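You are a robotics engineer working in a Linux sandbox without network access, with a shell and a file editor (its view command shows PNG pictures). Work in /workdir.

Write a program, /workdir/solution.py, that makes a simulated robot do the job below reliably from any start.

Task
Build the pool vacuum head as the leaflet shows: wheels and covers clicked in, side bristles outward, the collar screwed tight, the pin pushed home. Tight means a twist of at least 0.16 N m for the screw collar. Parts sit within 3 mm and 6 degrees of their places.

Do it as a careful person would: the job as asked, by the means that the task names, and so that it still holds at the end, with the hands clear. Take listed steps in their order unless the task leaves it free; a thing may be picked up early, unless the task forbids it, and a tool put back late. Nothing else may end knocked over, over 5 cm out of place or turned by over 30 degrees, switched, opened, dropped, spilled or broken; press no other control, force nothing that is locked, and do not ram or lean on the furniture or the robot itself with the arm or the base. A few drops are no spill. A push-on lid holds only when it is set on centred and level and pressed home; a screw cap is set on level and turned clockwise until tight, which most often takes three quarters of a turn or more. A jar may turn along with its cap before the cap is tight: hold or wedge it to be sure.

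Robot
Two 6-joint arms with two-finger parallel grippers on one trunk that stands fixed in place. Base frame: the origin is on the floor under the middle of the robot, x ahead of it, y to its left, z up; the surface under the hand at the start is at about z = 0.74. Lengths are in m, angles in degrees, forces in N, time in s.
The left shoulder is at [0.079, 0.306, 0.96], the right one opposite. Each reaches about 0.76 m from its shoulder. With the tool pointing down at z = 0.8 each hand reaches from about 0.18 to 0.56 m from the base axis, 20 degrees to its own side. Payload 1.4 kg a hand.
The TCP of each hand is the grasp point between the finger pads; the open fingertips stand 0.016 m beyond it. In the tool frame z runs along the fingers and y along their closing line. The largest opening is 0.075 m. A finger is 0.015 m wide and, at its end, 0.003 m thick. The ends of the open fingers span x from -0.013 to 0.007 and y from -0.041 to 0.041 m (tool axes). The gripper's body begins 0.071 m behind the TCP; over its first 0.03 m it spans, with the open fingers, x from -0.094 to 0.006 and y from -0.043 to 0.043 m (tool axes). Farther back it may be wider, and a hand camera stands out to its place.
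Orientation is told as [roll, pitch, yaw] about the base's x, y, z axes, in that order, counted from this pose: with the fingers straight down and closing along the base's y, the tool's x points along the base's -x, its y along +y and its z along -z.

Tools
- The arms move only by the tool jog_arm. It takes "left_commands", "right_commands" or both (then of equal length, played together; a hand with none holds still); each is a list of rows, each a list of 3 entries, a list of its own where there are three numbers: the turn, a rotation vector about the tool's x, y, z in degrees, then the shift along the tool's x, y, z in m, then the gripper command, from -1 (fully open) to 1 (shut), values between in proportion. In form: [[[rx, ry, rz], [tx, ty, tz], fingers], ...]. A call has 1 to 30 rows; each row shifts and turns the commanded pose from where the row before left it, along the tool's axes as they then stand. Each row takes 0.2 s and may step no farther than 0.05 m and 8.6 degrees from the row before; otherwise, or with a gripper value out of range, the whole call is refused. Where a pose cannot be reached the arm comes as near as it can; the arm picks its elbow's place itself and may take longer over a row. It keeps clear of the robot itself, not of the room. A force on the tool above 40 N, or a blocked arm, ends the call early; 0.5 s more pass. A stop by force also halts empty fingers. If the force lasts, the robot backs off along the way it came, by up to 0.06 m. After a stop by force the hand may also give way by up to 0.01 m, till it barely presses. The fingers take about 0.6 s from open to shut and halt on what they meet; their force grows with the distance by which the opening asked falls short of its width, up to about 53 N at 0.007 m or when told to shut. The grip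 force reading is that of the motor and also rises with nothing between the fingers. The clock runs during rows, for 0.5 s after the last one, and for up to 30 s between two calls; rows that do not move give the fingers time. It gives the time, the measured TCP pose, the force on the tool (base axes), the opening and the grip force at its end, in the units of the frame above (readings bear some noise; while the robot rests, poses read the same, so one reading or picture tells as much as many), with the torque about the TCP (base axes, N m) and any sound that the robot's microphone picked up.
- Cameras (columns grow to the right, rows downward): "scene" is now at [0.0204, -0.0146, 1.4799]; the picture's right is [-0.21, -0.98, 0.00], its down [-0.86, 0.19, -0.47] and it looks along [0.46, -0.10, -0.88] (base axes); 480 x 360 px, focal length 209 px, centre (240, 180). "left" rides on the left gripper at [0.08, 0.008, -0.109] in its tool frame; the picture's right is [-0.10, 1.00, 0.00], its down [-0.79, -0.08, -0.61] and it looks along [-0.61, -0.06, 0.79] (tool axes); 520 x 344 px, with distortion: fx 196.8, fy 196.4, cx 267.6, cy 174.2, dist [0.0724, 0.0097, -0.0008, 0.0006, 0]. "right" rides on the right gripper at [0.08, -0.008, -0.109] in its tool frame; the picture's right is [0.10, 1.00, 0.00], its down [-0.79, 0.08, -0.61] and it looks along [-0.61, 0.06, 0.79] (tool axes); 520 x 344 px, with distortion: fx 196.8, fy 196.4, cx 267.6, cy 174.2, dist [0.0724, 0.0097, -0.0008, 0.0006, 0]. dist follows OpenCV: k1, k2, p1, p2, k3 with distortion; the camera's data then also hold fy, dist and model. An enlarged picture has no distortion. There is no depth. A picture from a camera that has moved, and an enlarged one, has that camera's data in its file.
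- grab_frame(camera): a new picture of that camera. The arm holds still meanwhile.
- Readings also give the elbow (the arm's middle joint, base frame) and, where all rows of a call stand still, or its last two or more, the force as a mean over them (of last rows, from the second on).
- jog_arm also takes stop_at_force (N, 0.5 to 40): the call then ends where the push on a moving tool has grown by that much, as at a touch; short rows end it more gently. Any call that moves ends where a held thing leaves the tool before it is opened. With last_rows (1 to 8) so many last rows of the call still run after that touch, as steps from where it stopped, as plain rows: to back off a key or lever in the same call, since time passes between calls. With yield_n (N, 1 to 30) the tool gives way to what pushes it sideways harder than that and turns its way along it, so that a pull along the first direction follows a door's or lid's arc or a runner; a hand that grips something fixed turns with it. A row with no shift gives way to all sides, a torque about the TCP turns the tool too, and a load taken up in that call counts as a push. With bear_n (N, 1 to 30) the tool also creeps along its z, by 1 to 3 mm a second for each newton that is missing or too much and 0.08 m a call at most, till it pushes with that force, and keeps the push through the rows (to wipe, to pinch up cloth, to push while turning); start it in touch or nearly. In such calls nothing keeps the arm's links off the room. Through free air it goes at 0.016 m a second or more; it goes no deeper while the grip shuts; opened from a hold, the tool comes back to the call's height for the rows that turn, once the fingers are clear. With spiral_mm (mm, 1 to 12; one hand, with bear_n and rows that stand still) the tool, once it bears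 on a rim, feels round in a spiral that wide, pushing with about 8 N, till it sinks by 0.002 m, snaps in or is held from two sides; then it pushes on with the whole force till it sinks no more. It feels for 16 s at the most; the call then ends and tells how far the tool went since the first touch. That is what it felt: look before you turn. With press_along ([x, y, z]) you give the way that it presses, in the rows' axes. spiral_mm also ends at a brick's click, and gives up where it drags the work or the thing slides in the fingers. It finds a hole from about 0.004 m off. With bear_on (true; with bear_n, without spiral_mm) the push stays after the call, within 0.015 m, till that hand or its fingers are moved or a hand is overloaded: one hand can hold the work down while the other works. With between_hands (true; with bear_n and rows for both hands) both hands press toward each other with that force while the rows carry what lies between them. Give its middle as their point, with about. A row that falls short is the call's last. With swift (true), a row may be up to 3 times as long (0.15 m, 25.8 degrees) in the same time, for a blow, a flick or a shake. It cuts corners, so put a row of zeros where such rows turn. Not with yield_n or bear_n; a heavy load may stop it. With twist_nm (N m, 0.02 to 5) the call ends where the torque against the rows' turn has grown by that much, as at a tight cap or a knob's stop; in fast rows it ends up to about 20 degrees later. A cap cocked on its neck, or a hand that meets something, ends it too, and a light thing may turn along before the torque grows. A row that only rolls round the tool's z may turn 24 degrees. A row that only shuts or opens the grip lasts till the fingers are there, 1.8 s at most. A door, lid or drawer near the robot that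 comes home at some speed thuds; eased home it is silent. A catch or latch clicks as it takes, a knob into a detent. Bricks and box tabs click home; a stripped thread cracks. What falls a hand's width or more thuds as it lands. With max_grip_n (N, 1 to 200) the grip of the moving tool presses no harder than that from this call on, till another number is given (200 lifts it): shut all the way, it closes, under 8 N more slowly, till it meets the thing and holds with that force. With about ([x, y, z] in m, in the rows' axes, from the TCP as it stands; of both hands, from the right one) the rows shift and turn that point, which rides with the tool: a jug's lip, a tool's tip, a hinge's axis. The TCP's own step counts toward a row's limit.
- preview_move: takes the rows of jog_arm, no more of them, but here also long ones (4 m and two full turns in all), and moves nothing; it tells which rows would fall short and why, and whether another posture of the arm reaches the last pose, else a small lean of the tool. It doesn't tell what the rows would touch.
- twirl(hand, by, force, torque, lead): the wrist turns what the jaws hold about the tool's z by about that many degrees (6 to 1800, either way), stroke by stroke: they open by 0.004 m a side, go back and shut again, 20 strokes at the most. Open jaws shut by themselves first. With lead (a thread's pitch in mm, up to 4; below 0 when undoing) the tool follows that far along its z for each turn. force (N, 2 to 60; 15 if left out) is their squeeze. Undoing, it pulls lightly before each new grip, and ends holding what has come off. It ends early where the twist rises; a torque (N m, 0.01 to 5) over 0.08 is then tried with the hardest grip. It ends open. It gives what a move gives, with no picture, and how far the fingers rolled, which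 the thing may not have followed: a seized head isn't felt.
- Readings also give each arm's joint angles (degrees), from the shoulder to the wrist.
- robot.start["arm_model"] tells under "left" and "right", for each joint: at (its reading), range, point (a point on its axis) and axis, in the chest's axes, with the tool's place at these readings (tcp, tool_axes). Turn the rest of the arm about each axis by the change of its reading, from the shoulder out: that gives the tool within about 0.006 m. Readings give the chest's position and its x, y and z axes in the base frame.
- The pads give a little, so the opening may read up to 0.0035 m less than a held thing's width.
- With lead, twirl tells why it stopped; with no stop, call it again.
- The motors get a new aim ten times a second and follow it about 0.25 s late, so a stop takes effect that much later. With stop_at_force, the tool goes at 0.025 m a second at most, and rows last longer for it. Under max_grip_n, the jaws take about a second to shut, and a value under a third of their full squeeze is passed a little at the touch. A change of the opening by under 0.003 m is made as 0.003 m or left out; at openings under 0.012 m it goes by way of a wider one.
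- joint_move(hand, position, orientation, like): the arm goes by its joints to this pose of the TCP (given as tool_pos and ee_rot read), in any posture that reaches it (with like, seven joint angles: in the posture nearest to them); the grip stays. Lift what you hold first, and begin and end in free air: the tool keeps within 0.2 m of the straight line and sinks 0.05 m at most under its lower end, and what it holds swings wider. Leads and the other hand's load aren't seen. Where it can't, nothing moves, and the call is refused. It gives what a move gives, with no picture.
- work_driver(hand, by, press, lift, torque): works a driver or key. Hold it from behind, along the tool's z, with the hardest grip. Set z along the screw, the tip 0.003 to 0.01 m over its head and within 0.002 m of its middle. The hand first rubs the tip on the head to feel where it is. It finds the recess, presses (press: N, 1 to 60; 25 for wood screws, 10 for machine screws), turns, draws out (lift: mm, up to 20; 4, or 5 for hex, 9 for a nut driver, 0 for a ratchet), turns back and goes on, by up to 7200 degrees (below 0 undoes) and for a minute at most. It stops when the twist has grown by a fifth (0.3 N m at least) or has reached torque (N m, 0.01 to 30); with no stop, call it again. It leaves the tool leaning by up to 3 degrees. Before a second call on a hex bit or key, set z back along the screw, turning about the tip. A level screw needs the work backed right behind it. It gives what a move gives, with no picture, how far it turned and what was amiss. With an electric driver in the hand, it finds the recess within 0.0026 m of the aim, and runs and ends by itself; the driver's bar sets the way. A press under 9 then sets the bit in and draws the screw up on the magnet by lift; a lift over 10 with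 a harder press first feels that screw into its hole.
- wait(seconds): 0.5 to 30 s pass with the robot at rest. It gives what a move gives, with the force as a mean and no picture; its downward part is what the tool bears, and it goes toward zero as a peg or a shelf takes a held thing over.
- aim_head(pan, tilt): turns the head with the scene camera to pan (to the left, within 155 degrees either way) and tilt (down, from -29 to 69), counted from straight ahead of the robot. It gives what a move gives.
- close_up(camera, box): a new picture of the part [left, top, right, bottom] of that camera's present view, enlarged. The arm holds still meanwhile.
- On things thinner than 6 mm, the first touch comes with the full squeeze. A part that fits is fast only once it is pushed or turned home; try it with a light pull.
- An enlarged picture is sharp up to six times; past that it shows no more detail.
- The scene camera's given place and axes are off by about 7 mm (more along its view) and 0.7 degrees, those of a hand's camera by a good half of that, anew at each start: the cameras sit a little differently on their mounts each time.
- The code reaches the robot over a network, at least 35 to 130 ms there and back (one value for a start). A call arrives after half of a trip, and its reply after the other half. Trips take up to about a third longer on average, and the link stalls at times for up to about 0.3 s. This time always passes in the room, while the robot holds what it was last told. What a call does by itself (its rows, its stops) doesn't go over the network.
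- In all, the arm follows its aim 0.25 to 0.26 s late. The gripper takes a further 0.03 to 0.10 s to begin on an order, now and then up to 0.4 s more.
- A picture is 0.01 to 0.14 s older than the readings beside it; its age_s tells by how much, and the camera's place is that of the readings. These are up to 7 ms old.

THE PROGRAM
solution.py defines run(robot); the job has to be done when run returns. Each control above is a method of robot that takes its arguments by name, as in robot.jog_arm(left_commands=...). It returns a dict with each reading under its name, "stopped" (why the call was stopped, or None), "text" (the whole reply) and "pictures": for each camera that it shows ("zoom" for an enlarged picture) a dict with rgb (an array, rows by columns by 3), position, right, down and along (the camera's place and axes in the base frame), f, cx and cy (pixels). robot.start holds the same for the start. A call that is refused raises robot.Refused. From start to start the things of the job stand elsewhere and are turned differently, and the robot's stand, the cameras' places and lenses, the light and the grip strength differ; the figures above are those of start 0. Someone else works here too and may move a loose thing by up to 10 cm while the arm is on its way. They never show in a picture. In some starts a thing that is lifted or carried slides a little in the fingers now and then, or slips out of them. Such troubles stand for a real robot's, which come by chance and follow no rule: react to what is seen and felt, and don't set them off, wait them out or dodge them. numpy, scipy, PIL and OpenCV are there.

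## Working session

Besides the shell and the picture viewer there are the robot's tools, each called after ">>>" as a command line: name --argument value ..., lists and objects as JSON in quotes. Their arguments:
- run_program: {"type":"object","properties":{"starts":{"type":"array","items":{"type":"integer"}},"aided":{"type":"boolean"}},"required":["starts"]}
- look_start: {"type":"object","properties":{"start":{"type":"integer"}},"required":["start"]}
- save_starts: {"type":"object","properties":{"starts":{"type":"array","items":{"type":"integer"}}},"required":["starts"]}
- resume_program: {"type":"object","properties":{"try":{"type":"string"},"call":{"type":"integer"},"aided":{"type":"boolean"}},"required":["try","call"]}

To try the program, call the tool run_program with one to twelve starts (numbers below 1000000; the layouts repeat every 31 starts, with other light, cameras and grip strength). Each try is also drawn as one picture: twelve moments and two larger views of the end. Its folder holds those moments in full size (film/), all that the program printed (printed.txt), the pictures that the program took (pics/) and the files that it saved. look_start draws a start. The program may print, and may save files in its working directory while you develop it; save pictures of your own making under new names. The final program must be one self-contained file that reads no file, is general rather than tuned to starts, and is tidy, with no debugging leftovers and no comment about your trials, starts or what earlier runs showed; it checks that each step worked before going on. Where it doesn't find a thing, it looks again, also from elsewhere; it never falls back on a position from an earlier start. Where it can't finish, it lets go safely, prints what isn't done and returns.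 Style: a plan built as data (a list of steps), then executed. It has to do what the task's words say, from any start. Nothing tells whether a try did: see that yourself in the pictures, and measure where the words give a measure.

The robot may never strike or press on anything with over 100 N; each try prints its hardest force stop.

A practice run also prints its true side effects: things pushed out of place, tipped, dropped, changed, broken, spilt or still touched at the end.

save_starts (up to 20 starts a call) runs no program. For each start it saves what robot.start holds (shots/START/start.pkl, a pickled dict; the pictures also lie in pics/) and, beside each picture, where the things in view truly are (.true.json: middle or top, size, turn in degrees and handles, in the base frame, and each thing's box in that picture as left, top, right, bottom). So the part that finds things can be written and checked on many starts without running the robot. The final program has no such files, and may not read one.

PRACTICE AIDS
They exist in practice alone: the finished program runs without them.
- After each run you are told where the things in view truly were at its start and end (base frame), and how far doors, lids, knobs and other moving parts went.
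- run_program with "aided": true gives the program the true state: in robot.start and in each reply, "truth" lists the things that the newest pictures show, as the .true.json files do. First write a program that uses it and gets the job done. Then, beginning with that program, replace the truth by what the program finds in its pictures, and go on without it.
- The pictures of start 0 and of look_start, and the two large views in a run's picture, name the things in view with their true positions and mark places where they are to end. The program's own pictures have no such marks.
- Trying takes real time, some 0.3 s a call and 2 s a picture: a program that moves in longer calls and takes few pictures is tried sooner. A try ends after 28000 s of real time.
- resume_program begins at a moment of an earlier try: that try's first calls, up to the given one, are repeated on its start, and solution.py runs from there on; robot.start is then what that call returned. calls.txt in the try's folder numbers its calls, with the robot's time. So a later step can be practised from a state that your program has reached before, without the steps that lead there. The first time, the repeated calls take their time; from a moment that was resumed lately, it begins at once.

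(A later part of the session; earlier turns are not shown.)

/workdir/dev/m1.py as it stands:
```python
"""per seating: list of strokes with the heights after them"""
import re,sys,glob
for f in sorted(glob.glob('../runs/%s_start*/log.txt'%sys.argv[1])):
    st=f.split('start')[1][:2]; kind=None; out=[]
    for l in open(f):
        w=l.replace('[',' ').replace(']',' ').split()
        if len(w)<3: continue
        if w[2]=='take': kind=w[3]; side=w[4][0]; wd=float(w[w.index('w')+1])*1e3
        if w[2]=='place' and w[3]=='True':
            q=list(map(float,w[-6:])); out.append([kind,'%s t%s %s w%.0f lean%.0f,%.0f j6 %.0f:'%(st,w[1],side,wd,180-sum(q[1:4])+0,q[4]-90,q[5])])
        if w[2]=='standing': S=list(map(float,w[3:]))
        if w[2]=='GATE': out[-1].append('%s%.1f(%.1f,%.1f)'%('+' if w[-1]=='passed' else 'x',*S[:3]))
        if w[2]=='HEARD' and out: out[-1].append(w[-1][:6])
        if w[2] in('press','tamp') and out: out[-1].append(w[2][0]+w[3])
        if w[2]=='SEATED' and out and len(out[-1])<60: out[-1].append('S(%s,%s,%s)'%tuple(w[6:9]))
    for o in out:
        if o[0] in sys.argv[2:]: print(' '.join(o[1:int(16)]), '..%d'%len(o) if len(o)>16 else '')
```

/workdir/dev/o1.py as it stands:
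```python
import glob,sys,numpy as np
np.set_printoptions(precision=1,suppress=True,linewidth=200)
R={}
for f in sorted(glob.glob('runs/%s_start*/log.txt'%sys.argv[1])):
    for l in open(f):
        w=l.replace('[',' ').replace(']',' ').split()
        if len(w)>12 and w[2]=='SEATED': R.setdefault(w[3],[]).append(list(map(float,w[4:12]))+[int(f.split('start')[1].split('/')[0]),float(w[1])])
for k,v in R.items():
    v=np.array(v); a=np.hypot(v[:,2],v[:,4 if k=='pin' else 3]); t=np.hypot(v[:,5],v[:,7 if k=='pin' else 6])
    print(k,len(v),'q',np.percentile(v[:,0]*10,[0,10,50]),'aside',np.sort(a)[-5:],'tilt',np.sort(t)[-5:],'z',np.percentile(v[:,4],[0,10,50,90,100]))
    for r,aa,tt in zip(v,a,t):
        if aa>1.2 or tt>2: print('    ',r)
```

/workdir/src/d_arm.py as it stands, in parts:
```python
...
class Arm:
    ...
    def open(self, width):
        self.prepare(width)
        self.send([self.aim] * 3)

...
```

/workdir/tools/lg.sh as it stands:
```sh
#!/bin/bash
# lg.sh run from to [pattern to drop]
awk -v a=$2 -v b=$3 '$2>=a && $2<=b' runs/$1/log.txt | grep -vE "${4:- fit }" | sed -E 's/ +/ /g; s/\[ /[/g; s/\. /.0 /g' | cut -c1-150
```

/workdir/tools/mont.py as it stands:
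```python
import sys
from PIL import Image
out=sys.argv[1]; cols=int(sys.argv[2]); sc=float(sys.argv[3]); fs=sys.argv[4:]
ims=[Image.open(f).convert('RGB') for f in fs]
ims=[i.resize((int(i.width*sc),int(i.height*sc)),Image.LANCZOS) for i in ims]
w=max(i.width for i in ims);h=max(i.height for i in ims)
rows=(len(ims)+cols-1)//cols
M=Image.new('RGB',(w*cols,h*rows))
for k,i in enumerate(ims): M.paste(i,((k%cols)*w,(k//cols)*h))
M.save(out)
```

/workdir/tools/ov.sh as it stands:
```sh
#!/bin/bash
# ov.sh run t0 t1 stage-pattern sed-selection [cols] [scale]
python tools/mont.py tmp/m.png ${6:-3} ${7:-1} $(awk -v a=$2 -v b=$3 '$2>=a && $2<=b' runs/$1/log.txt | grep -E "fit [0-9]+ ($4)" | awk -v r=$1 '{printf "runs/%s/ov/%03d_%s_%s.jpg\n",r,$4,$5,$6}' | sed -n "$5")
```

```bash
cd /workdir; for s in 63 66 70 78 81; do echo "== $s"; grep -hE "STEP|TROUBLE|RESULT|pull|Traceback|Error" runs/019_start$s/log.txt | sed -E 's/ +/ /g; s/real.*//' | cut -c1-200; done
```

```text
== 63
 0 0 STEP 0 find the parts and calibrate the arms 
 112 250 STEP 5 fit the weight no. 1 
 180 368 STEP 6 fit the weight no. 2 
 270 524 STEP 7 fit the weight no. 3 
 303 575 STEP 8 fit the weight no. 4 
 345 630 STEP 15 fit the ring 
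 391 692 STEP 16 fit the swivel 
 426 750 STEP 17 fit the collar 
 464 802 STEP 18 screw the collar tight 
 585 1113 STEP 19 fit the fork 
 647 1196 RESULT fork 0 3 14.2
 689 1246 RESULT fork 1 3 -0.0
 725 1290 RESULT fork 2 2 1.3
 782 1356 STEP 20 fit the pin 
 789 1371 pull right [ 573.9 -353.6 745.9] [ 582.5 -361.4 767.8] [-60. 36. -0.] [-12.1 54.7 77.7 29.9 89.1 83.7]
 852 1477 RESULT pin A s28.7(-2.2,-0.3) l5.0(-0.1,-0.2) l1.5(-0.7,-0.5) p1.6(-0.7,-0.4) deck [ 0.4 1.2 -0. ]
 879 1509 RESULT pin B t32.1(0.6,-0.3) t33.5(-0.1,-0.5) l16.7(-1.4,-8.5) l16.7(-1.6,-8.5) p16.3(-1.3,-8.7) deck [-3.8 24.8 3.5]
 906 1551 RESULT pin C s27.2(-1.7,0.1) w24.8(-2.1,2.7) l24.4(-0.1,-6.3) w24.6(-1.2,-6.4) l24.2(-0.6,-6.9) deck [ 2. 20.5 2.3]
 935 1591 RESULT pin A s29.8(-0.2,-0.3) l21.9(2.7,-3.8) w25.1(1.6,-3.9) l21.4(0.7,-4.9) deck [-0.9 19.8 3.1]
 965 1631 RESULT pin B t32.6(-0.5,-0.4) t33.3(0.0,-0.4) l22.6(2.2,-4.8) w25.4(0.2,-4.8) l21.9(1.0,-5.5) deck [-1.7 18.3 2.7]
 991 1671 RESULT pin C s30.5(0.3,0.1) w25.2(0.6,4.2) l22.1(3.8,-3.4) w25.1(3.7,-3.2) l22.5(5.2,-4.4) deck [-4.3 19. 3.3]
1013 1701 RESULT pin A s29.5(-0.4,-0.1) l25.0(5.1,-4.4) w25.3(5.2,-4.2) l22.1(6.0,-4.6) deck [-4. 17.2 2.4]
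1046 1745 RESULT pin B t32.0(-0.4,-0.3) t33.5(0.5,-0.3) l25.4(3.8,-5.3) w25.3(0.7,-5.2) l25.1(0.9,-5.6) deck [-3.1 20.1 2.4]
1076 1790 RESULT pin C s29.8(0.5,-0.1) w25.3(0.0,2.8) l22.8(5.1,-3.9) w25.5(4.8,-3.8) l25.4(4.7,-3.9) deck [-8.8 21.8 2.8]
1220 1995 TROUBLE Trouble('the pin does not go in')
1221 1998 TROUBLE Trouble('there is no place within reach for it')
1222 2000 TROUBLE Trouble('there is no place within reach for it')
1223 2003 TROUBLE Trouble('there is no place within reach for it')
1224 2005 TROUBLE Trouble('there is no place within reach for it')
1225 2007 STEP 21 take the hands clear 
== 66
 0 0 STEP 0 find the parts and calibrate the arms 
 102 213 STEP 5 fit the weight no. 1 
 175 326 STEP 6 fit the weight no. 2 
 221 398 STEP 7 fit the weight no. 3 
 256 449 STEP 8 fit the weight no. 4 
 285 493 STEP 15 fit the ring 
 330 555 STEP 16 fit the swivel 
 367 612 STEP 17 fit the collar 
 418 700 STEP 18 screw the collar tight 
 565 1041 STEP 19 fit the fork 
 583 1068 TROUBLE Trouble('the fingers did not shut on the fork as they should')
 596 1090 TROUBLE Trouble('the fingers did not shut on the fork as they should')
 606 1101 TROUBLE Lost('the fork is not where it was')
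 639 1173 TROUBLE Lost('the fork is not where it was')
 672 1246 TROUBLE Lost('the fork is not where it was')
 676 1258 STEP 21 take the hands clear 
== 70
 0 0 STEP 0 find the parts and calibrate the arms 
 101 215 STEP 5 fit the weight no. 1 
 131 260 STEP 6 fit the weight no. 2 
 196 362 STEP 7 fit the weight no. 3 
 233 418 STEP 8 fit the weight no. 4 
 266 466 STEP 15 fit the ring 
 304 517 STEP 16 fit the swivel 
 346 578 STEP 17 fit the collar 
 390 646 STEP 18 screw the collar tight 
 532 982 TROUBLE Lost('the deck is not where it was')
 579 1060 STEP 19 fit the fork 
 647 1153 RESULT fork 0 2 -0.5
 701 1219 RESULT fork 1 3 -0.9
 760 1284 RESULT fork 2 5 -0.3
 809 1344 STEP 20 fit the pin 
 869 1431 RESULT pin A s28.5(-2.5,-0.5) l14.8(0.6,-4.0) l13.7(0.6,-4.0) p14.0(0.4,-3.9) deck [-4.5 18.8 3.3]
 905 1474 RESULT pin B t34.9(1.6,0.1) t32.6(-0.0,0.2) l14.0(0.3,-3.9) l12.0(0.2,-3.8) p13.0(0.4,-3.8) deck [ 1.8 15.9 2. ]
 937 1516 RESULT pin C s29.3(-1.5,-0.3) w28.5(-0.0,0.8) l13.4(0.5,-3.8) l13.0(0.7,-3.6) p12.2(0.9,-4.1) deck [-3.7 13.2 2.3]
 960 1543 RESULT pin A s28.9(-1.4,0.4) l13.9(0.3,-3.6) l13.8(0.3,-3.8) p11.5(-0.1,-3.7) deck [2.7 8.2 0.5]
 992 1580 RESULT pin B t32.5(0.5,0.3) t32.4(0.5,0.3) l17.5(-0.3,-3.9) l13.3(-0.1,-3.7) p13.8(0.1,-3.7) deck [-1.6 19.3 3.3]
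1027 1626 RESULT pin C s28.4(-2.0,-0.1) w28.4(-1.8,0.2) l13.7(0.3,-3.7) l12.3(0.4,-3.7) p12.5(0.4,-3.8) deck [-3.2 11.2 2.2]
1048 1650 RESULT pin A s28.4(-2.0,-0.3) l13.4(0.1,-3.6) l13.2(0.3,-3.6) p12.3(0.3,-3.7) deck [-3.5 10.3 1.5]
1083 1696 RESULT pin B t33.4(1.0,0.1) t31.9(-0.1,0.1) l28.8(4.7,-7.1) w28.9(4.8,-7.0) l28.6(4.5,-9.9) deck [-1.9 24.7 2.4]
1115 1738 RESULT pin C s29.2(-0.6,-0.2) w29.0(-0.1,0.8) l13.0(0.6,-3.6) l12.5(0.7,-3.6) p11.5(0.5,-3.7) deck [-4.5 11.8 2.3]
1143 1773 STEP 21 take the hands clear 
== 78
 0 0 STEP 0 find the parts and calibrate the arms 
 107 237 STEP 5 fit the weight no. 1 
 149 299 STEP 6 fit the weight no. 2 
 185 357 STEP 7 fit the weight no. 3 
 217 401 STEP 8 fit the weight no. 4 
 246 443 STEP 15 fit the ring 
 274 485 STEP 16 fit the swivel 
 308 539 STEP 17 fit the collar 
 355 607 STEP 18 screw the collar tight 
 489 926 STEP 19 fit the fork 
 605 1072 RESULT fork 0 7 13.8
 695 1171 RESULT fork 1 7 13.8
 775 1255 RESULT fork 2 7 13.6
 886 1375 TROUBLE Trouble('the fork does not go in')
1022 1557 RESULT fork 0 7 6.1
1178 1746 RESULT fork 1 7 43.7
1320 1916 RESULT fork 2 7 44.0
1445 2069 STEP 20 fit the pin 
1452 2087 pull right [ 679.1 -229.1 746.9] [ 684.2 -221.7 767.3] [-59.7 -36.6 -0. ] [ 4.4 72.7 47.3 29.3 89.9 86.9]
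1522 2197 RESULT pin A s30.3(-1.9,0.3) l4.3(0.0,-0.8) l1.6(0.3,-0.4) p0.8(-0.3,-0.2) deck [-3.6 0.9 0.3]
1554 2235 RESULT pin B t33.2(-0.3,-0.3) t33.6(-0.3,-0.2) l12.1(0.3,-2.0) l2.2(-0.3,-0.4) p1.2(-0.4,0.0) deck [-4.1 0.3 0.3]
1586 2278 RESULT pin C s29.9(-1.6,-0.4) w23.8(-0.0,3.0) l5.9(-0.4,-0.4) l1.2(-0.3,-0.1) p0.7(-0.4,-0.1) deck [-3.7 -0.7 0.1]
1614 2315 RESULT pin A s29.0(-1.9,-0.1) l21.3(3.8,-6.1) w21.2(3.8,-6.0) l21.1(4.6,-8.3) deck [-4.5 17.3 3.1]
1644 2353 RESULT pin B t32.8(0.7,0.0) t32.9(0.7,-0.0) l21.1(1.2,-8.4) w21.0(0.9,-7.5) l21.6(1.0,-8.7) deck [-3.9 10.9 2. ]
1654 2365 TROUBLE Lost('the deck is not where it was')
1668 2379 TROUBLE Trouble('there is no place within reach for it')
1669 2389 TROUBLE Trouble('there is no place within reach for it')
1670 2391 TROUBLE Trouble('there is no place within reach for it')
1671 2394 TROUBLE Trouble('there is no place within reach for it')
1672 2396 STEP 21 take the hands clear 
== 81
 0 0 STEP 0 find the parts and calibrate the arms 
 97 203 STEP 5 fit the weight no. 1 
 159 307 STEP 6 fit the weight no. 2 
 194 365 STEP 7 fit the weight no. 3 
 235 421 STEP 8 fit the weight no. 4 
 270 474 STEP 15 fit the ring 
 309 526 STEP 16 fit the swivel 
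 346 587 STEP 17 fit the collar 
 387 646 STEP 18 screw the collar tight 
 574 1058 STEP 19 fit the fork 
 654 1162 RESULT fork 0 5 0.9
 687 1204 RESULT fork 1 2 -0.6
 729 1258 RESULT fork 2 2 -0.2
 833 1377 TROUBLE Trouble('the fork does not go in')
 930 1506 RESULT fork 0 5 -2.1
1000 1594 RESULT fork 1 4 -2.1
1029 1630 RESULT fork 2 2 -1.5
1147 1779 STEP 20 fit the pin 
1154 1794 pull right [ 667.7 -428.3 744.9] [ 677. -423.1 766.2] [-68.2 -15.8 -0. ] [-13.6 71.2 47.2 36.5 90.2 90.5]
1178 1847 TROUBLE Trouble('the pin is out of reach')
1185 1865 TROUBLE Trouble('the pin is out of reach')
1191 1874 TROUBLE Trouble('the pin is out of reach')
1197 1884 TROUBLE Trouble('the pin is out of reach')
1203 1894 TROUBLE Trouble('the pin is out of reach')
1206 1906 STEP 21 take the hands clear 
```

```bash
cd /workdir/dev && python m1.py 019 weight ring swivel collar | cut -c1-200; cd ..; python dev/o1.py 019
```

```text
63 t324 l w30 lean30,-16 j6 -30: x4.3(0.2,1.1) +2.0(-0.5,0.5) p6 S(-0.2,0.2,-0.4) 
63 t494 r w30 lean-4,1 j6 -67: +-0.4(-0.3,0.6) p6 S(-0.1,-0.3,-0.9) 
63 t548 l w30 lean10,-6 j6 -47: +0.2(-0.5,0.1) p6 S(-0.2,0.2,-1.3) 
63 t591 l w30 lean-6,6 j6 -36: x3.4(0.1,1.6) +0.5(-0.8,0.8) p6 S(-0.1,0.2,-1.1) 
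63 t662 l w43 lean21,-7 j6 -24: +6.3(-0.5,1.8) S(-0.4,-0.1,1.4) 
63 t728 r w38 lean1,-19 j6 -77: +2.5(0.1,-1.7) p6 S(-0.,-0.5,1.1) 
63 t766 r w55 lean-3,0 j6 55: +66.0(-1.5,-0.7) +43.2(-1.4,-0.9) p4 S(-0.3,0.1,9.4) S(0.1,0.1,7.9) S(0.1,0.,7.) S(-0.,0.1,6.3) S(0.1,0.2,5.4) S(0.,0.1,4.6) S(0.1,0.1,3.8) S(0.,0.2,2.8) S(0.1,0.,1.9) S(
66 t252 r w30 lean-2,6 j6 -59: x2.7(-1.0,-1.5) x3.0(-0.9,-0.2) +0.7(-0.7,-0.2) p6 S(0.2,0.2,-0.7) 
66 t354 l w30 lean18,-14 j6 -41: +1.9(-0.5,-0.3) p6 S(-0.2,0.1,-0.7) 
66 t422 l w30 lean8,-10 j6 -58: +0.3(-0.3,0.5) p6 S(-0.3,0.2,-1.1) 
66 t467 l w30 lean5,-2 j6 -50: +-0.0(-0.5,-0.1) p6 S(-0.5,0.2,-1.1) 
66 t514 l w43 lean9,29 j6 74: x14.4(1.2,-2.2) +7.1(-1.4,-0.7) S(0.1,-0.4,1.) 
66 t583 l w38 lean16,-39 j6 -68: +2.9(-0.2,1.9) p6 S(-0.3,-0.,1.3) 
66 t663 r w55 lean21,-27 j6 -57: +65.6(-0.6,-1.1) +42.0(-1.9,-1.4) p4 S(-0.2,-0.1,9.2) S(-0.,-0.,8.2) S(0.1,-0.1,7.5) S(0.,0.1,6.5) S(0.,-0.,5.8) S(0.,0.,4.8) S(0.1,-0.,4.1) S(0.1,0.,3.2) S(0.1,-0.1,3
70 t235 l w30 lean4,-6 j6 -38: +1.6(-0.5,0.1) p6 S(-0.2,0.2,-0.8) 
70 t333 r w30 lean-1,-2 j6 -58: x4.5(0.2,-0.3) +0.2(-0.4,-0.0) p6 S(-0.3,-0.4,-0.8) 
70 t389 l w30 lean8,-17 j6 -55: +0.0(-0.7,0.5) p6 S(-0.5,0.2,-0.7) 
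70 t441 l w30 lean16,-52 j6 -63: +0.5(-0.4,0.5) p6 S(0.2,0.2,-0.2) 
70 t493 l w43 lean11,13 j6 41: +8.4(-1.0,0.5) S(0.,0.,0.7) 
70 t553 l w38 lean11,30 j6 58: +1.3(-1.4,0.4) p6 S(0.,0.,0.9) 
70 t609 r w55 lean20,21 j6 40: +66.4(-0.6,-1.0) +42.7(-1.4,-1.7) p4 S(-0.,-0.,8.9) S(-0.3,-0.1,8.5) S(-0.2,-0.,7.4) S(-0.3,-0.1,6.6) S(-0.2,-0.1,5.7) S(-0.3,-0.1,5.) S(-0.2,-0.,4.1) S(-0.2,-0.2,3.3) S
78 t260 l w30 lean4,-5 j6 -42: x4.7(0.7,0.5) +0.3(-0.8,-0.1) p6 S(-0.2,0.1,-0.9) 
78 t325 l w30 lean4,-4 j6 -48: +0.6(-0.6,0.2) p6 S(-0.3,0.2,-0.9) 
78 t379 l w30 lean9,-23 j6 -70: +0.5(-0.7,-0.4) p6 S(-0.4,0.2,-0.8) 
78 t418 l w30 lean7,-33 j6 -78: +-0.5(-0.6,-0.1) p6 S(-0.2,0.1,-0.4) 
78 t461 l w43 lean2,-12 j6 -86: +3.9(-0.1,0.7) S(-0.2,0.3,0.5) 
78 t512 l w38 lean5,-11 j6 -71: +2.5(-0.2,1.9) p6 S(-0.3,0.3,1.1) 
78 t565 l w55 lean-6,-9 j6 53: +69.0(-0.1,0.2) +45.0(-1.5,0.2) p4 S(-0.2,-0.1,8.4) S(-0.2,-0.,8.1) S(-0.1,-0.1,7.4) S(-0.2,0.,6.6) S(-0.3,-0.,6.5) S(-0.2,0.,5.8) S(-0.2,0.2,5.3) S(-0.3,0.1,4.5) S(-0.2
81 t277 r w30 lean-1,2 j6 -67: +-0.2(-0.6,0.4) p6 S(-0.3,-0.2,-1.3) 
81 t334 l w30 lean37,-25 j6 -34: +-0.1(-0.7,-0.2) p6 S(-0.3,0.1,-0.1) 
81 t382 l w30 lean15,-17 j6 -52: x4.6(-1.6,-1.2) +1.1(-0.3,0.1) p6 S(-0.2,0.3,-0.9) 
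81 t440 l w30 lean12,-8 j6 -46: +-0.2(-0.6,-0.3) p6 S(-0.5,0.3,-0.8) 
81 t500 l w43 lean25,22 j6 46: +2.4(-1.4,0.5) S(-0.1,0.3,0.3) 
81 t562 r w38 lean23,-32 j6 -48: +1.7(-0.9,-1.6) p6 S(-0.,-0.,1.) 
81 t609 r w55 lean10,18 j6 59: +69.3(-0.0,-0.6) +43.8(-1.5,-0.2) p4 S(0.1,0.1,9.1) S(0.1,0.,8.2) S(-0.1,0.1,7.8) S(0.,-0.,7.7) S(0.,0.1,7.6) S(0.,-0.,6.8) S(0.,0.,6.6) S(0.1,0.1,5.9) S(-0.1,0.,5.1) S(
weight 20 q [6.  6.3 6.7] aside [0.4 0.5 0.5 0.5 0.6] tilt [0.9 1.  1.2 1.2 1.3] z [-1.3 -1.1 -0.8 -0.4 -0.1]
ring 5 q [6.3 6.4 6.7] aside [0.  0.3 0.4 0.4 0.4] tilt [0.5 0.7 0.8 0.9 1.3] z [0.3 0.4 0.7 1.2 1.4]
swivel 5 q [5.  5.  5.4] aside [0.  0.  0.3 0.4 0.5] tilt [0.6 0.7 0.9 1.4 1.6] z [0.9 0.9 1.1 1.2 1.3]
collar 69 q [4.6 5.  5.6] aside [0.3 0.3 0.3 0.3 0.4] tilt [2.5 2.5 2.5 2.5 2.6] z [-0.3  0.5  4.6  8.2  9.4]
     [  0.5   0.5  -0.    0.1   6.3  -2.1  -1.1  -0.   63.  896. ]
     [  0.5   0.5   0.1   0.2   5.4  -1.9  -1.7  -0.   63.  919. ]
     [  0.5   0.5   0.    0.1   4.6  -2.4  -0.7   0.   63.  945. ]
     [  0.5   0.5   0.1   0.1   3.8  -2.   -1.6   0.   63.  968. ]
     [  0.5   0.5   0.    0.2   2.8  -1.9  -1.6   0.   63.  995. ]
     [   0.5    0.5    0.     0.2    1.4   -2.1   -1.3   -0.    63.  1051. ]
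     [   0.5    0.5   -0.     0.1    0.4   -2.1   -1.1   -0.    63.  1080. ]
     [   0.5    0.5   -0.1    0.1   -0.3   -2.3   -0.9   -0.    63.  1110. ]
     [   0.6    0.6    0.1    0.1   -0.    -1.8   -0.9    0.    66.  1038. ]
     [  0.6   0.6  -0.2   0.    2.8  -2.   -0.4  -0.   78.  820. ]
     [  0.6   0.6  -0.1   0.1   7.8  -1.8  -1.   -0.   81.  713. ]
     [  0.5   0.5   0.    0.1   7.6  -1.9  -0.8  -0.   81.  748. ]
     [  0.6   0.6  -0.1   0.    5.1  -1.7  -1.1  -0.   81.  845. ]
     [  0.6   0.6   0.    0.1   4.7  -1.9  -0.9  -0.   81.  865. ]
     [  0.6   0.6  -0.1   0.    3.9  -1.8  -0.9  -0.   81.  890. ]
     [  0.6   0.6   0.    0.1   2.9  -1.8  -0.9   0.   81.  937. ]
     [   0.6    0.6    0.1    0.     1.2   -1.8   -1.2    0.    81.  1007. ]
     [   0.6    0.6    0.     0.1    0.3   -1.9   -1.1   -0.    81.  1034. ]
fork 4 q [4.3 4.3 4.5] aside [0.1 0.1 0.2 0.4] tilt [0.5 0.9 1.1 1.2] z [-1.3 -1.2 -0.9 -0.7 -0.6]
pin 1 q [2.9 2.9 2.9] aside [0.2] tilt [2.] z [0. 0. 0. 0. 0.]
```

```bash
cd /workdir && tools/lg.sh 019_start63 1425 1595 "  fit |trim" | cut -c1-110; echo; tools/lg.sh 019_start70 1330 1475 "  fit |trim" | cut -c1-110
```

```text
 829 1446 grip 15.100000000000001 15.6 49.4
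 831 1448 held 0.51 [-0.9 -0.1 -0.7 0.5 -0.3 -0.9] w 15.1
 831 1448 place True [426.3 -135.3 799.4] q [12.2 32.6 112.2 20.1 49.4 -67.6]
 831 1448 TRIAL pin 0 A
 836 1458 held 0.55 [0.6 0.3 -0.5 0.5 1.7 -0.4] w 15.1
 836 1458 standing 37.4 [2.2 108.7] [-1.5 -0.4 -0.5]
 839 1462 standing 38.0 [4.1 -1.0 ] [0.2 -0.2 -0.9]
 842 1465 standing 38.2 [4.4 -0.4] [0.3 -0.6 -0.4]
 845 1469 standing 28.7 [-2.2 -0.3] [0.3 0.1 0.4]
 847 1472 standing 5.0 [-0.1 -0.2] [0.5 -0.1 0.2]
 849 1474 standing 1.5 [-0.7 -0.5] [-0.1 0.2 -0.0 ]
 852 1477 standing 1.6 [-0.7 -0.4] [-0.1 0.1 0.0 ]
 852 1477 RESULT pin A s28.7(-2.2,-0.3) l5.0(-0.1,-0.2) l1.5(-0.7,-0.5) p1.6(-0.7,-0.4) deck [0.4 1.2 -0.0 ]
 854 1479 held 0.65 [-0.8 0.2 4.4 0.2 10.5 -0.2] w 15.1
 854 1479 standing 35.5 [-3.4 -11.1] [-10.4 0.5 0.2]
 854 1479 TRIAL pin 1 B
 860 1489 standing 36.5 [-0.2 110.3] [-0.3 -0.8 0.5]
 863 1492 standing 39.3 [3.2 -1.6] [0.0 -0.0 -1.4]
 865 1495 standing 35.5 [-1.4 -0.9] [-0.0 0.1 -0.2]
 868 1498 standing 32.1 [0.6 -0.3] [0.1 -0.8 0.3]
 871 1501 standing 33.5 [-0.1 -0.5] [-0.0 -0.4 0.2]
 873 1504 deck 0.49 [-0.0 4.2 0.1 0.0 0.1 0.4]
 873 1504 standing 16.7 [-1.4 -8.5] [-2.2 0.7 -1.1]
 875 1506 deck 0.43 [-1.7 7.1 0.3 0.0 0.0 1.0 ]
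 875 1506 standing 16.7 [-1.6 -8.5] [-2.4 1.3 -1.8]
 879 1509 deck 0.44 [-2.9 13.5 -0.4 -0.1 -0.1 1.9]
 879 1509 standing 16.3 [-1.3 -8.7] [-2.7 1.7 -3.1]
 879 1509 RESULT pin B t32.1(0.6,-0.3) t33.5(-0.1,-0.5) l16.7(-1.4,-8.5) l16.7(-1.6,-8.5) p16.3(-1.3,-8.7) dec
 881 1512 standing 40.0 [-3.7 -9.6] [-2.5 1.8 -3.1]
 881 1512 TRIAL pin 2 C
 886 1519 standing 36.4 [-2.0 113.4] [-0.5 -0.1 0.5]
 889 1522 standing 38.5 [4.4 -1.8] [0.3 0.2 -1.2]
 893 1527 standing 38.8 [4.8 -0.1] [0.3 -0.2 -1.1]
 896 1531 standing 27.2 [-1.7 0.1] [0.4 -0.3 0.8]
 899 1538 standing 24.8 [-2.1 2.7] [1.2 -0.4 1.0 ]
 901 1541 deck 0.45 [0.9 10.4 0.4 0.0 0.1 1.2]
 901 1541 standing 24.4 [-0.1 -6.3] [-1.6 0.9 -2.1]
 904 1549 standing 24.6 [-1.2 -6.4] [-1.6 1.3 -2.1]
 906 1551 deck 0.46 [0.3 11.6 0.3 -0.0 -0.0 1.3]
 906 1551 standing 24.2 [-0.6 -6.9] [-1.3 0.8 -2.0 ]
 906 1551 RESULT pin C s27.2(-1.7,0.1) w24.8(-2.1,2.7) l24.4(-0.1,-6.3) w24.6(-1.2,-6.4) l24.2(-0.6,-6.9) deck
 908 1553 standing 39.5 [-3.3 -8.2] [-1.4 1.0 -1.7]
 908 1553 TRIAL pin 3 A
 913 1560 standing 36.7 [-0.7 113.9] [-0.6 -0.2 0.2]
 916 1563 standing 39.4 [4.9 -3.2] [0.2 -0.1 -1.5]
 925 1575 standing 37.9 [3.3 -0.6] [0.3 -0.3 -1.2]
 928 1579 standing 29.8 [-0.2 -0.3] [0.3 -0.6 -0.0 ]
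 930 1581 deck 0.41 [0.4 8.6 0.2 0.0 -0.0 1.5]
 930 1581 standing 21.9 [2.7 -3.8] [-1.3 -0.1 -2.5]
 933 1589 deck 0.45 [-0.0 2.8 -0.1 -0.0 0.0 -0.1]
 933 1589 standing 25.1 [1.6 -3.9] [-1.4 0.2 -2.4]
 935 1591 deck 0.40 [-2.0 8.8 -0.1 0.0 -0.1 1.6]
 935 1591 standing 21.4 [0.7 -4.9] [-1.3 0.8 -2.6]
 935 1591 RESULT pin A s29.8(-0.2,-0.3) l21.9(2.7,-3.8) w25.1(1.6,-3.9) l21.4(0.7,-4.9) deck [-0.9 19.8 3.1]
 937 1594 deck 0.43 [-0.2 2.8 -0.0 -0.0 0.0 -0.0 ]
 937 1594 standing 42.1 [0.1 -4.6] [-0.9 0.5 -2.3]
 937 1594 TRIAL pin 4 B

 798 1331 standing 10.8 [-3.7 0.3] [0.2 -0.5 -0.1]
 801 1334 standing 8.4 [-3.3 0.3] [0.2 -0.6 -0.5]
 801 1334 GATE 15.6 aim 0 passed
 803 1337 standing 2.5 [0.1 0.4] [0.4 -0.3 -0.4]
 804 1339 press 6 [4.1 2.6 11.1]
 809 1344 SEATED fork 0.43 0.45 [-0.4 0.1 -0.6 -0.7 0.8 0.1] [-0.6 -0.1 -0.3] 
 809 1344 STATE 19
 809 1344 STEP 20 fit the pin real 2913 cpu 105
 815 1356 take pin right 10.5 at [473.1 -225.4 745.6] w 0.0156 q [5.9 56.1 73.7 52.6 91.1 46.4]
 826 1371 grip 15.2 15.6 50.0
 828 1373 held 0.45 [-0.5 0.1 0.7 0.6 -0.6 -0.6] w 15.2
 828 1373 place False [528.1 -239.9 761.8] q [11.9 63.0 59.0 60.0 90.6 -78.8]
 833 1385 held 0.49 [-2.0 -0.0 2.1 -0.2 -0.9 -0.4] w 15.2
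 841 1397 take pin right 6.7 at [529.6 -241.8 747.7] w 0.0156 q [-4.7 66.5 58.1 63.5 45.0 -97.4]
 847 1405 grip 15.2 15.6 47.1
 849 1407 held 0.57 [-0.0 -0.0 -0.3 0.3 0.3 -0.3] w 15.2
 849 1407 place True [446.9 -38.2 800.3] q [24.7 38.3 105.1 5.0 56.1 -41.3]
 849 1407 TRIAL pin 0 A
 853 1412 held 0.65 [0.3 0.0 1.4 0.1 5.8 -0.1] w 15.2
 853 1412 standing 37.2 [-1.3 104.3] [-5.9 -0.3 -0.0 ]
 856 1416 standing 38.8 [11.4 3.0 ] [0.3 -0.1 -1.3]
 860 1421 standing 36.0 [6.4 -0.9] [0.1 -0.1 -0.7]
 862 1424 standing 28.5 [-2.5 -0.5] [0.2 -0.1 0.8]
 864 1426 deck 0.46 [0.0 4.2 0.2 0.1 0.0 0.5]
 864 1426 standing 14.8 [0.6 -4.0 ] [-0.8 0.3 -1.4]
 866 1428 deck 0.43 [-0.0 7.3 0.0 0.1 0.0 1.0 ]
 866 1428 standing 13.7 [0.6 -4.0 ] [-1.0 0.4 -1.5]
 869 1431 deck 0.40 [-4.6 7.4 -0.1 -0.0 0.0 2.1]
 869 1431 standing 14.0 [0.4 -3.9] [-1.4 0.1 -3.3]
 869 1431 RESULT pin A s28.5(-2.5,-0.5) l14.8(0.6,-4.0) l13.7(0.6,-4.0) p14.0(0.4,-3.9) deck [-4.5 18.8 3.3]
 871 1433 standing 39.4 [2.5 -4.5] [-1.1 0.1 -3.3]
 871 1433 TRIAL pin 1 B
 876 1439 standing 36.6 [-0.2 110.3] [-0.3 0.6 -0.1]
 879 1443 standing 39.2 [10.2 0.3] [0.3 -0.2 -1.6]
 881 1445 standing 32.6 [-1.6 -1.3] [-0.1 -0.5 0.5]
 889 1455 standing 34.9 [1.6 0.1] [0.0 -0.8 0.1]
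 898 1467 standing 32.6 [-0.0 0.2] [0.1 -1.1 0.4]
 900 1469 deck 0.48 [0.0 2.5 0.4 0.1 -0.0 0.3]
 900 1469 standing 14.0 [0.3 -3.9] [-1.2 1.1 -1.6]
 902 1471 deck 0.44 [2.6 5.6 -0.2 0.1 0.0 0.5]
 902 1471 standing 12.0 [0.2 -3.8] [-0.9 0.9 -1.5]
 905 1474 deck 0.44 [-1.7 8.4 0.2 -0.0 0.0 1.4]
 905 1474 standing 13.0 [0.4 -3.8] [-1.4 0.4 -2.4]
 905 1474 RESULT pin B t34.9(1.6,0.1) t32.6(-0.0,0.2) l14.0(0.3,-3.9) l12.0(0.2,-3.8) p13.0(0.4,-3.8) deck [1.
```

```bash
cd /workdir && tools/ov.sh 019_start63 1455 1552 "held" '1,12p' 3 && python -c "
from PIL import Image; print(Image.open('tmp/m.png').size)"
```

```text
(1560, 1388)
```

View /workdir/tmp/m.png

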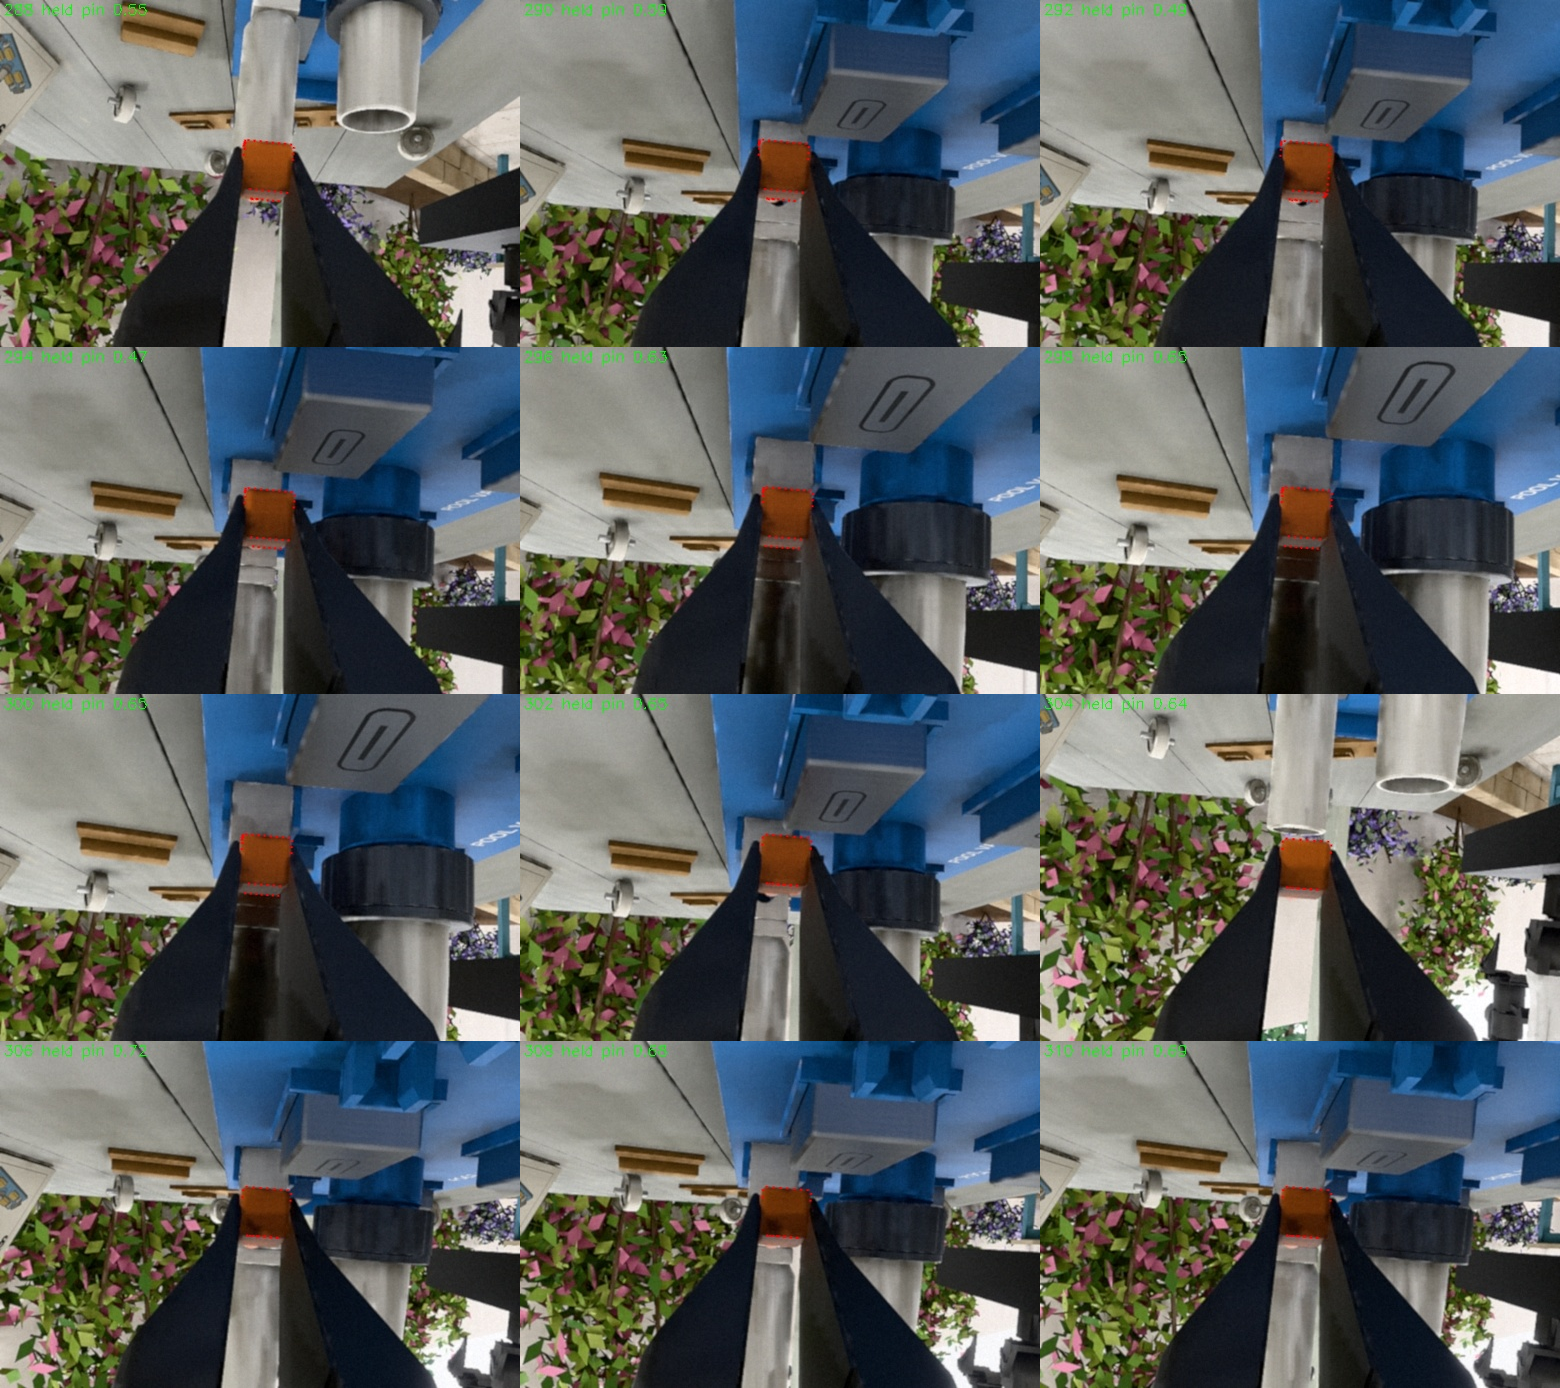

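```bash
cd /workdir && wc -l src/*.py && ls runs dev tools && cat dev/x19.py
```

```text
   186 src/a_geometry.py
   277 src/b_models.py
   305 src/c_vision.py
   347 src/d_arm.py
   189 src/e_bench.py
   274 src/f_plan.py
   548 src/g_job.py
   172 src/h_steps.py
  2298 total
dev:
base.py
draw.py
f1.py
g1.py
g10.py
g11.py
g12.py
g13.py
g14.py
g15.py
g2.py
g3.py
g4.py
g5.py
g6.py
g7.py
g8.py
g9.py
geofit.py
geofit2.py
h1.py
h10.py
h11.py
h12.py
h13.py
h2.py
h3.py
h4.py
h5.py
h6.py
h7.py
h8.py
h9.py
hooks.py
i1.py
i2.py
i3.py
i4.py
i5.py
i6.py
j1.py
j2.py
j3.py
j4.py
j5.py
j6.py
k1.py
k10.py
k2.py
k3.py
k4.py
k5.py
k6.py
k7.py
k8.py
k9.py
l1.py
l2.py
l3.py
l4.py
lib.py
lib2.py
m1.py
m2.py
main1.py
main2.py
mock.py
mockx.py
mv.py
n1.py
n2.py
n3.py
n4.py
n5.py
n6.py
n7.py
n8.py
o1.py
parts.py
probe1.py
shapes.py
v1.py
v2.py
v3.py
v4.py
vis.py
x1.py
x17.py
x18.py
x19.py
x2.py
x3.py
x4.py
x5.py
x6.py
x_nudge.py
x_scene.py

runs:
002_start0
003_start0
004_start13
005_start1
005_start5
005_start6
005_start8
006_start13
006_start2
006_start3
007_start12
007_start2
008_start13
008_start2
008_start5
009_start31
009_start33
009_start34
009_start35
009_start37
009_start38
009_start40
009_start41
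009_start43
009_start45
009_start47
009_start49
010_start31
010_start33
011_start31
011_start33
012_start31
012_start33
012_start40
012_start49
013_start31
013_start33
013_start34
013_start35
013_start40
013_start49
014_start31
014_start33
014_start34
014_start35
014_start40
014_start49
015_start31
015_start33
015_start34
015_start40
016_start32
016_start36
016_start39
016_start42
016_start44
016_start46
016_start48
016_start50
017_start31
017_start32
017_start33
017_start35
017_start37
017_start38
017_start40
017_start42
017_start44
017_start49
018_start31
019_start63
019_start66
019_start70
019_start78
019_start81

tools:
build.py
ed.py
lg.sh
mont.py
ov.sh
class ForkTrials(ForkSeating):
    def run(self):
        tilted = self.seated
        for trial in range(3):
            note('TRIAL fork', trial); self.seated = tilted
            self.approach(); self.set_out(self.kind.gates[0])
            for _ in range(8):
                gate = self.next_gate()
                if gate is None:
                    self.push_home(); self.arm.relax(); self.look(); break
                self.try_gate(gate)
            note('RESULT fork', trial, _, '%.1f' % self.standing()[0])
            self.arm.line(shifted(self.arm.T, UP * 0.025), 1.5 * DEG, learn=False)
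        self.seated = tilted
        super().run()
class PinTrials(PinSeating):
    def run(self):
        gate = self.kind.gates[0]
        for trial in range(9):
            v = 'ABC'[trial % 3]; note('TRIAL pin', trial, v); out = []; d0 = self.bench.deck
            def see(tag):
                self.look(); b, m, t = self.standing(); out.append('%s%.1f(%.1f,%.1f)' % (tag, b, *m)); return b
            self.approach(); d0 = self.bench.deck; self.set_out(gate); aim = (0, -0.3)
            if v == 'B':
                self.arm.line(self.goal(35, aim)); self.look()
                for _ in range(2):
                    self.arm.trim(self.goal(33, aim), self.tip(), 0.6 * MM, self.joints); see('t')
            else:
                self.line_up(gate, aim); self.look(); self.line_up(gate, aim); self.stroke(gate[0] - 2); see('s')
            if v == 'C':
                self.stir(); see('w')
            self.slide(4); b = see('l')
            if b > 19:
                self.stir(); see('w'); self.slide(4); b = see('l')
            if b < 19:
                if b > 4: self.slide(0); b = see('l')
                self.arm.press(self.way() * 3, self.tip(), self.way() * max(0, b) * MM, 4); self.arm.relax(2); see('p')
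            note('RESULT pin', v, *out, 'deck', offset(d0, self.bench.deck)[[0, 1, 5]] / [MM, MM, DEG])
            self.back_out()
        super().run()
SEATINGS.update({FORK: ForkTrials, PIN: PinTrials})
def run(robot):
    dev_run(robot, [0, 5, 6, 7, 8, *range(15, 23)], go_on=True)
```

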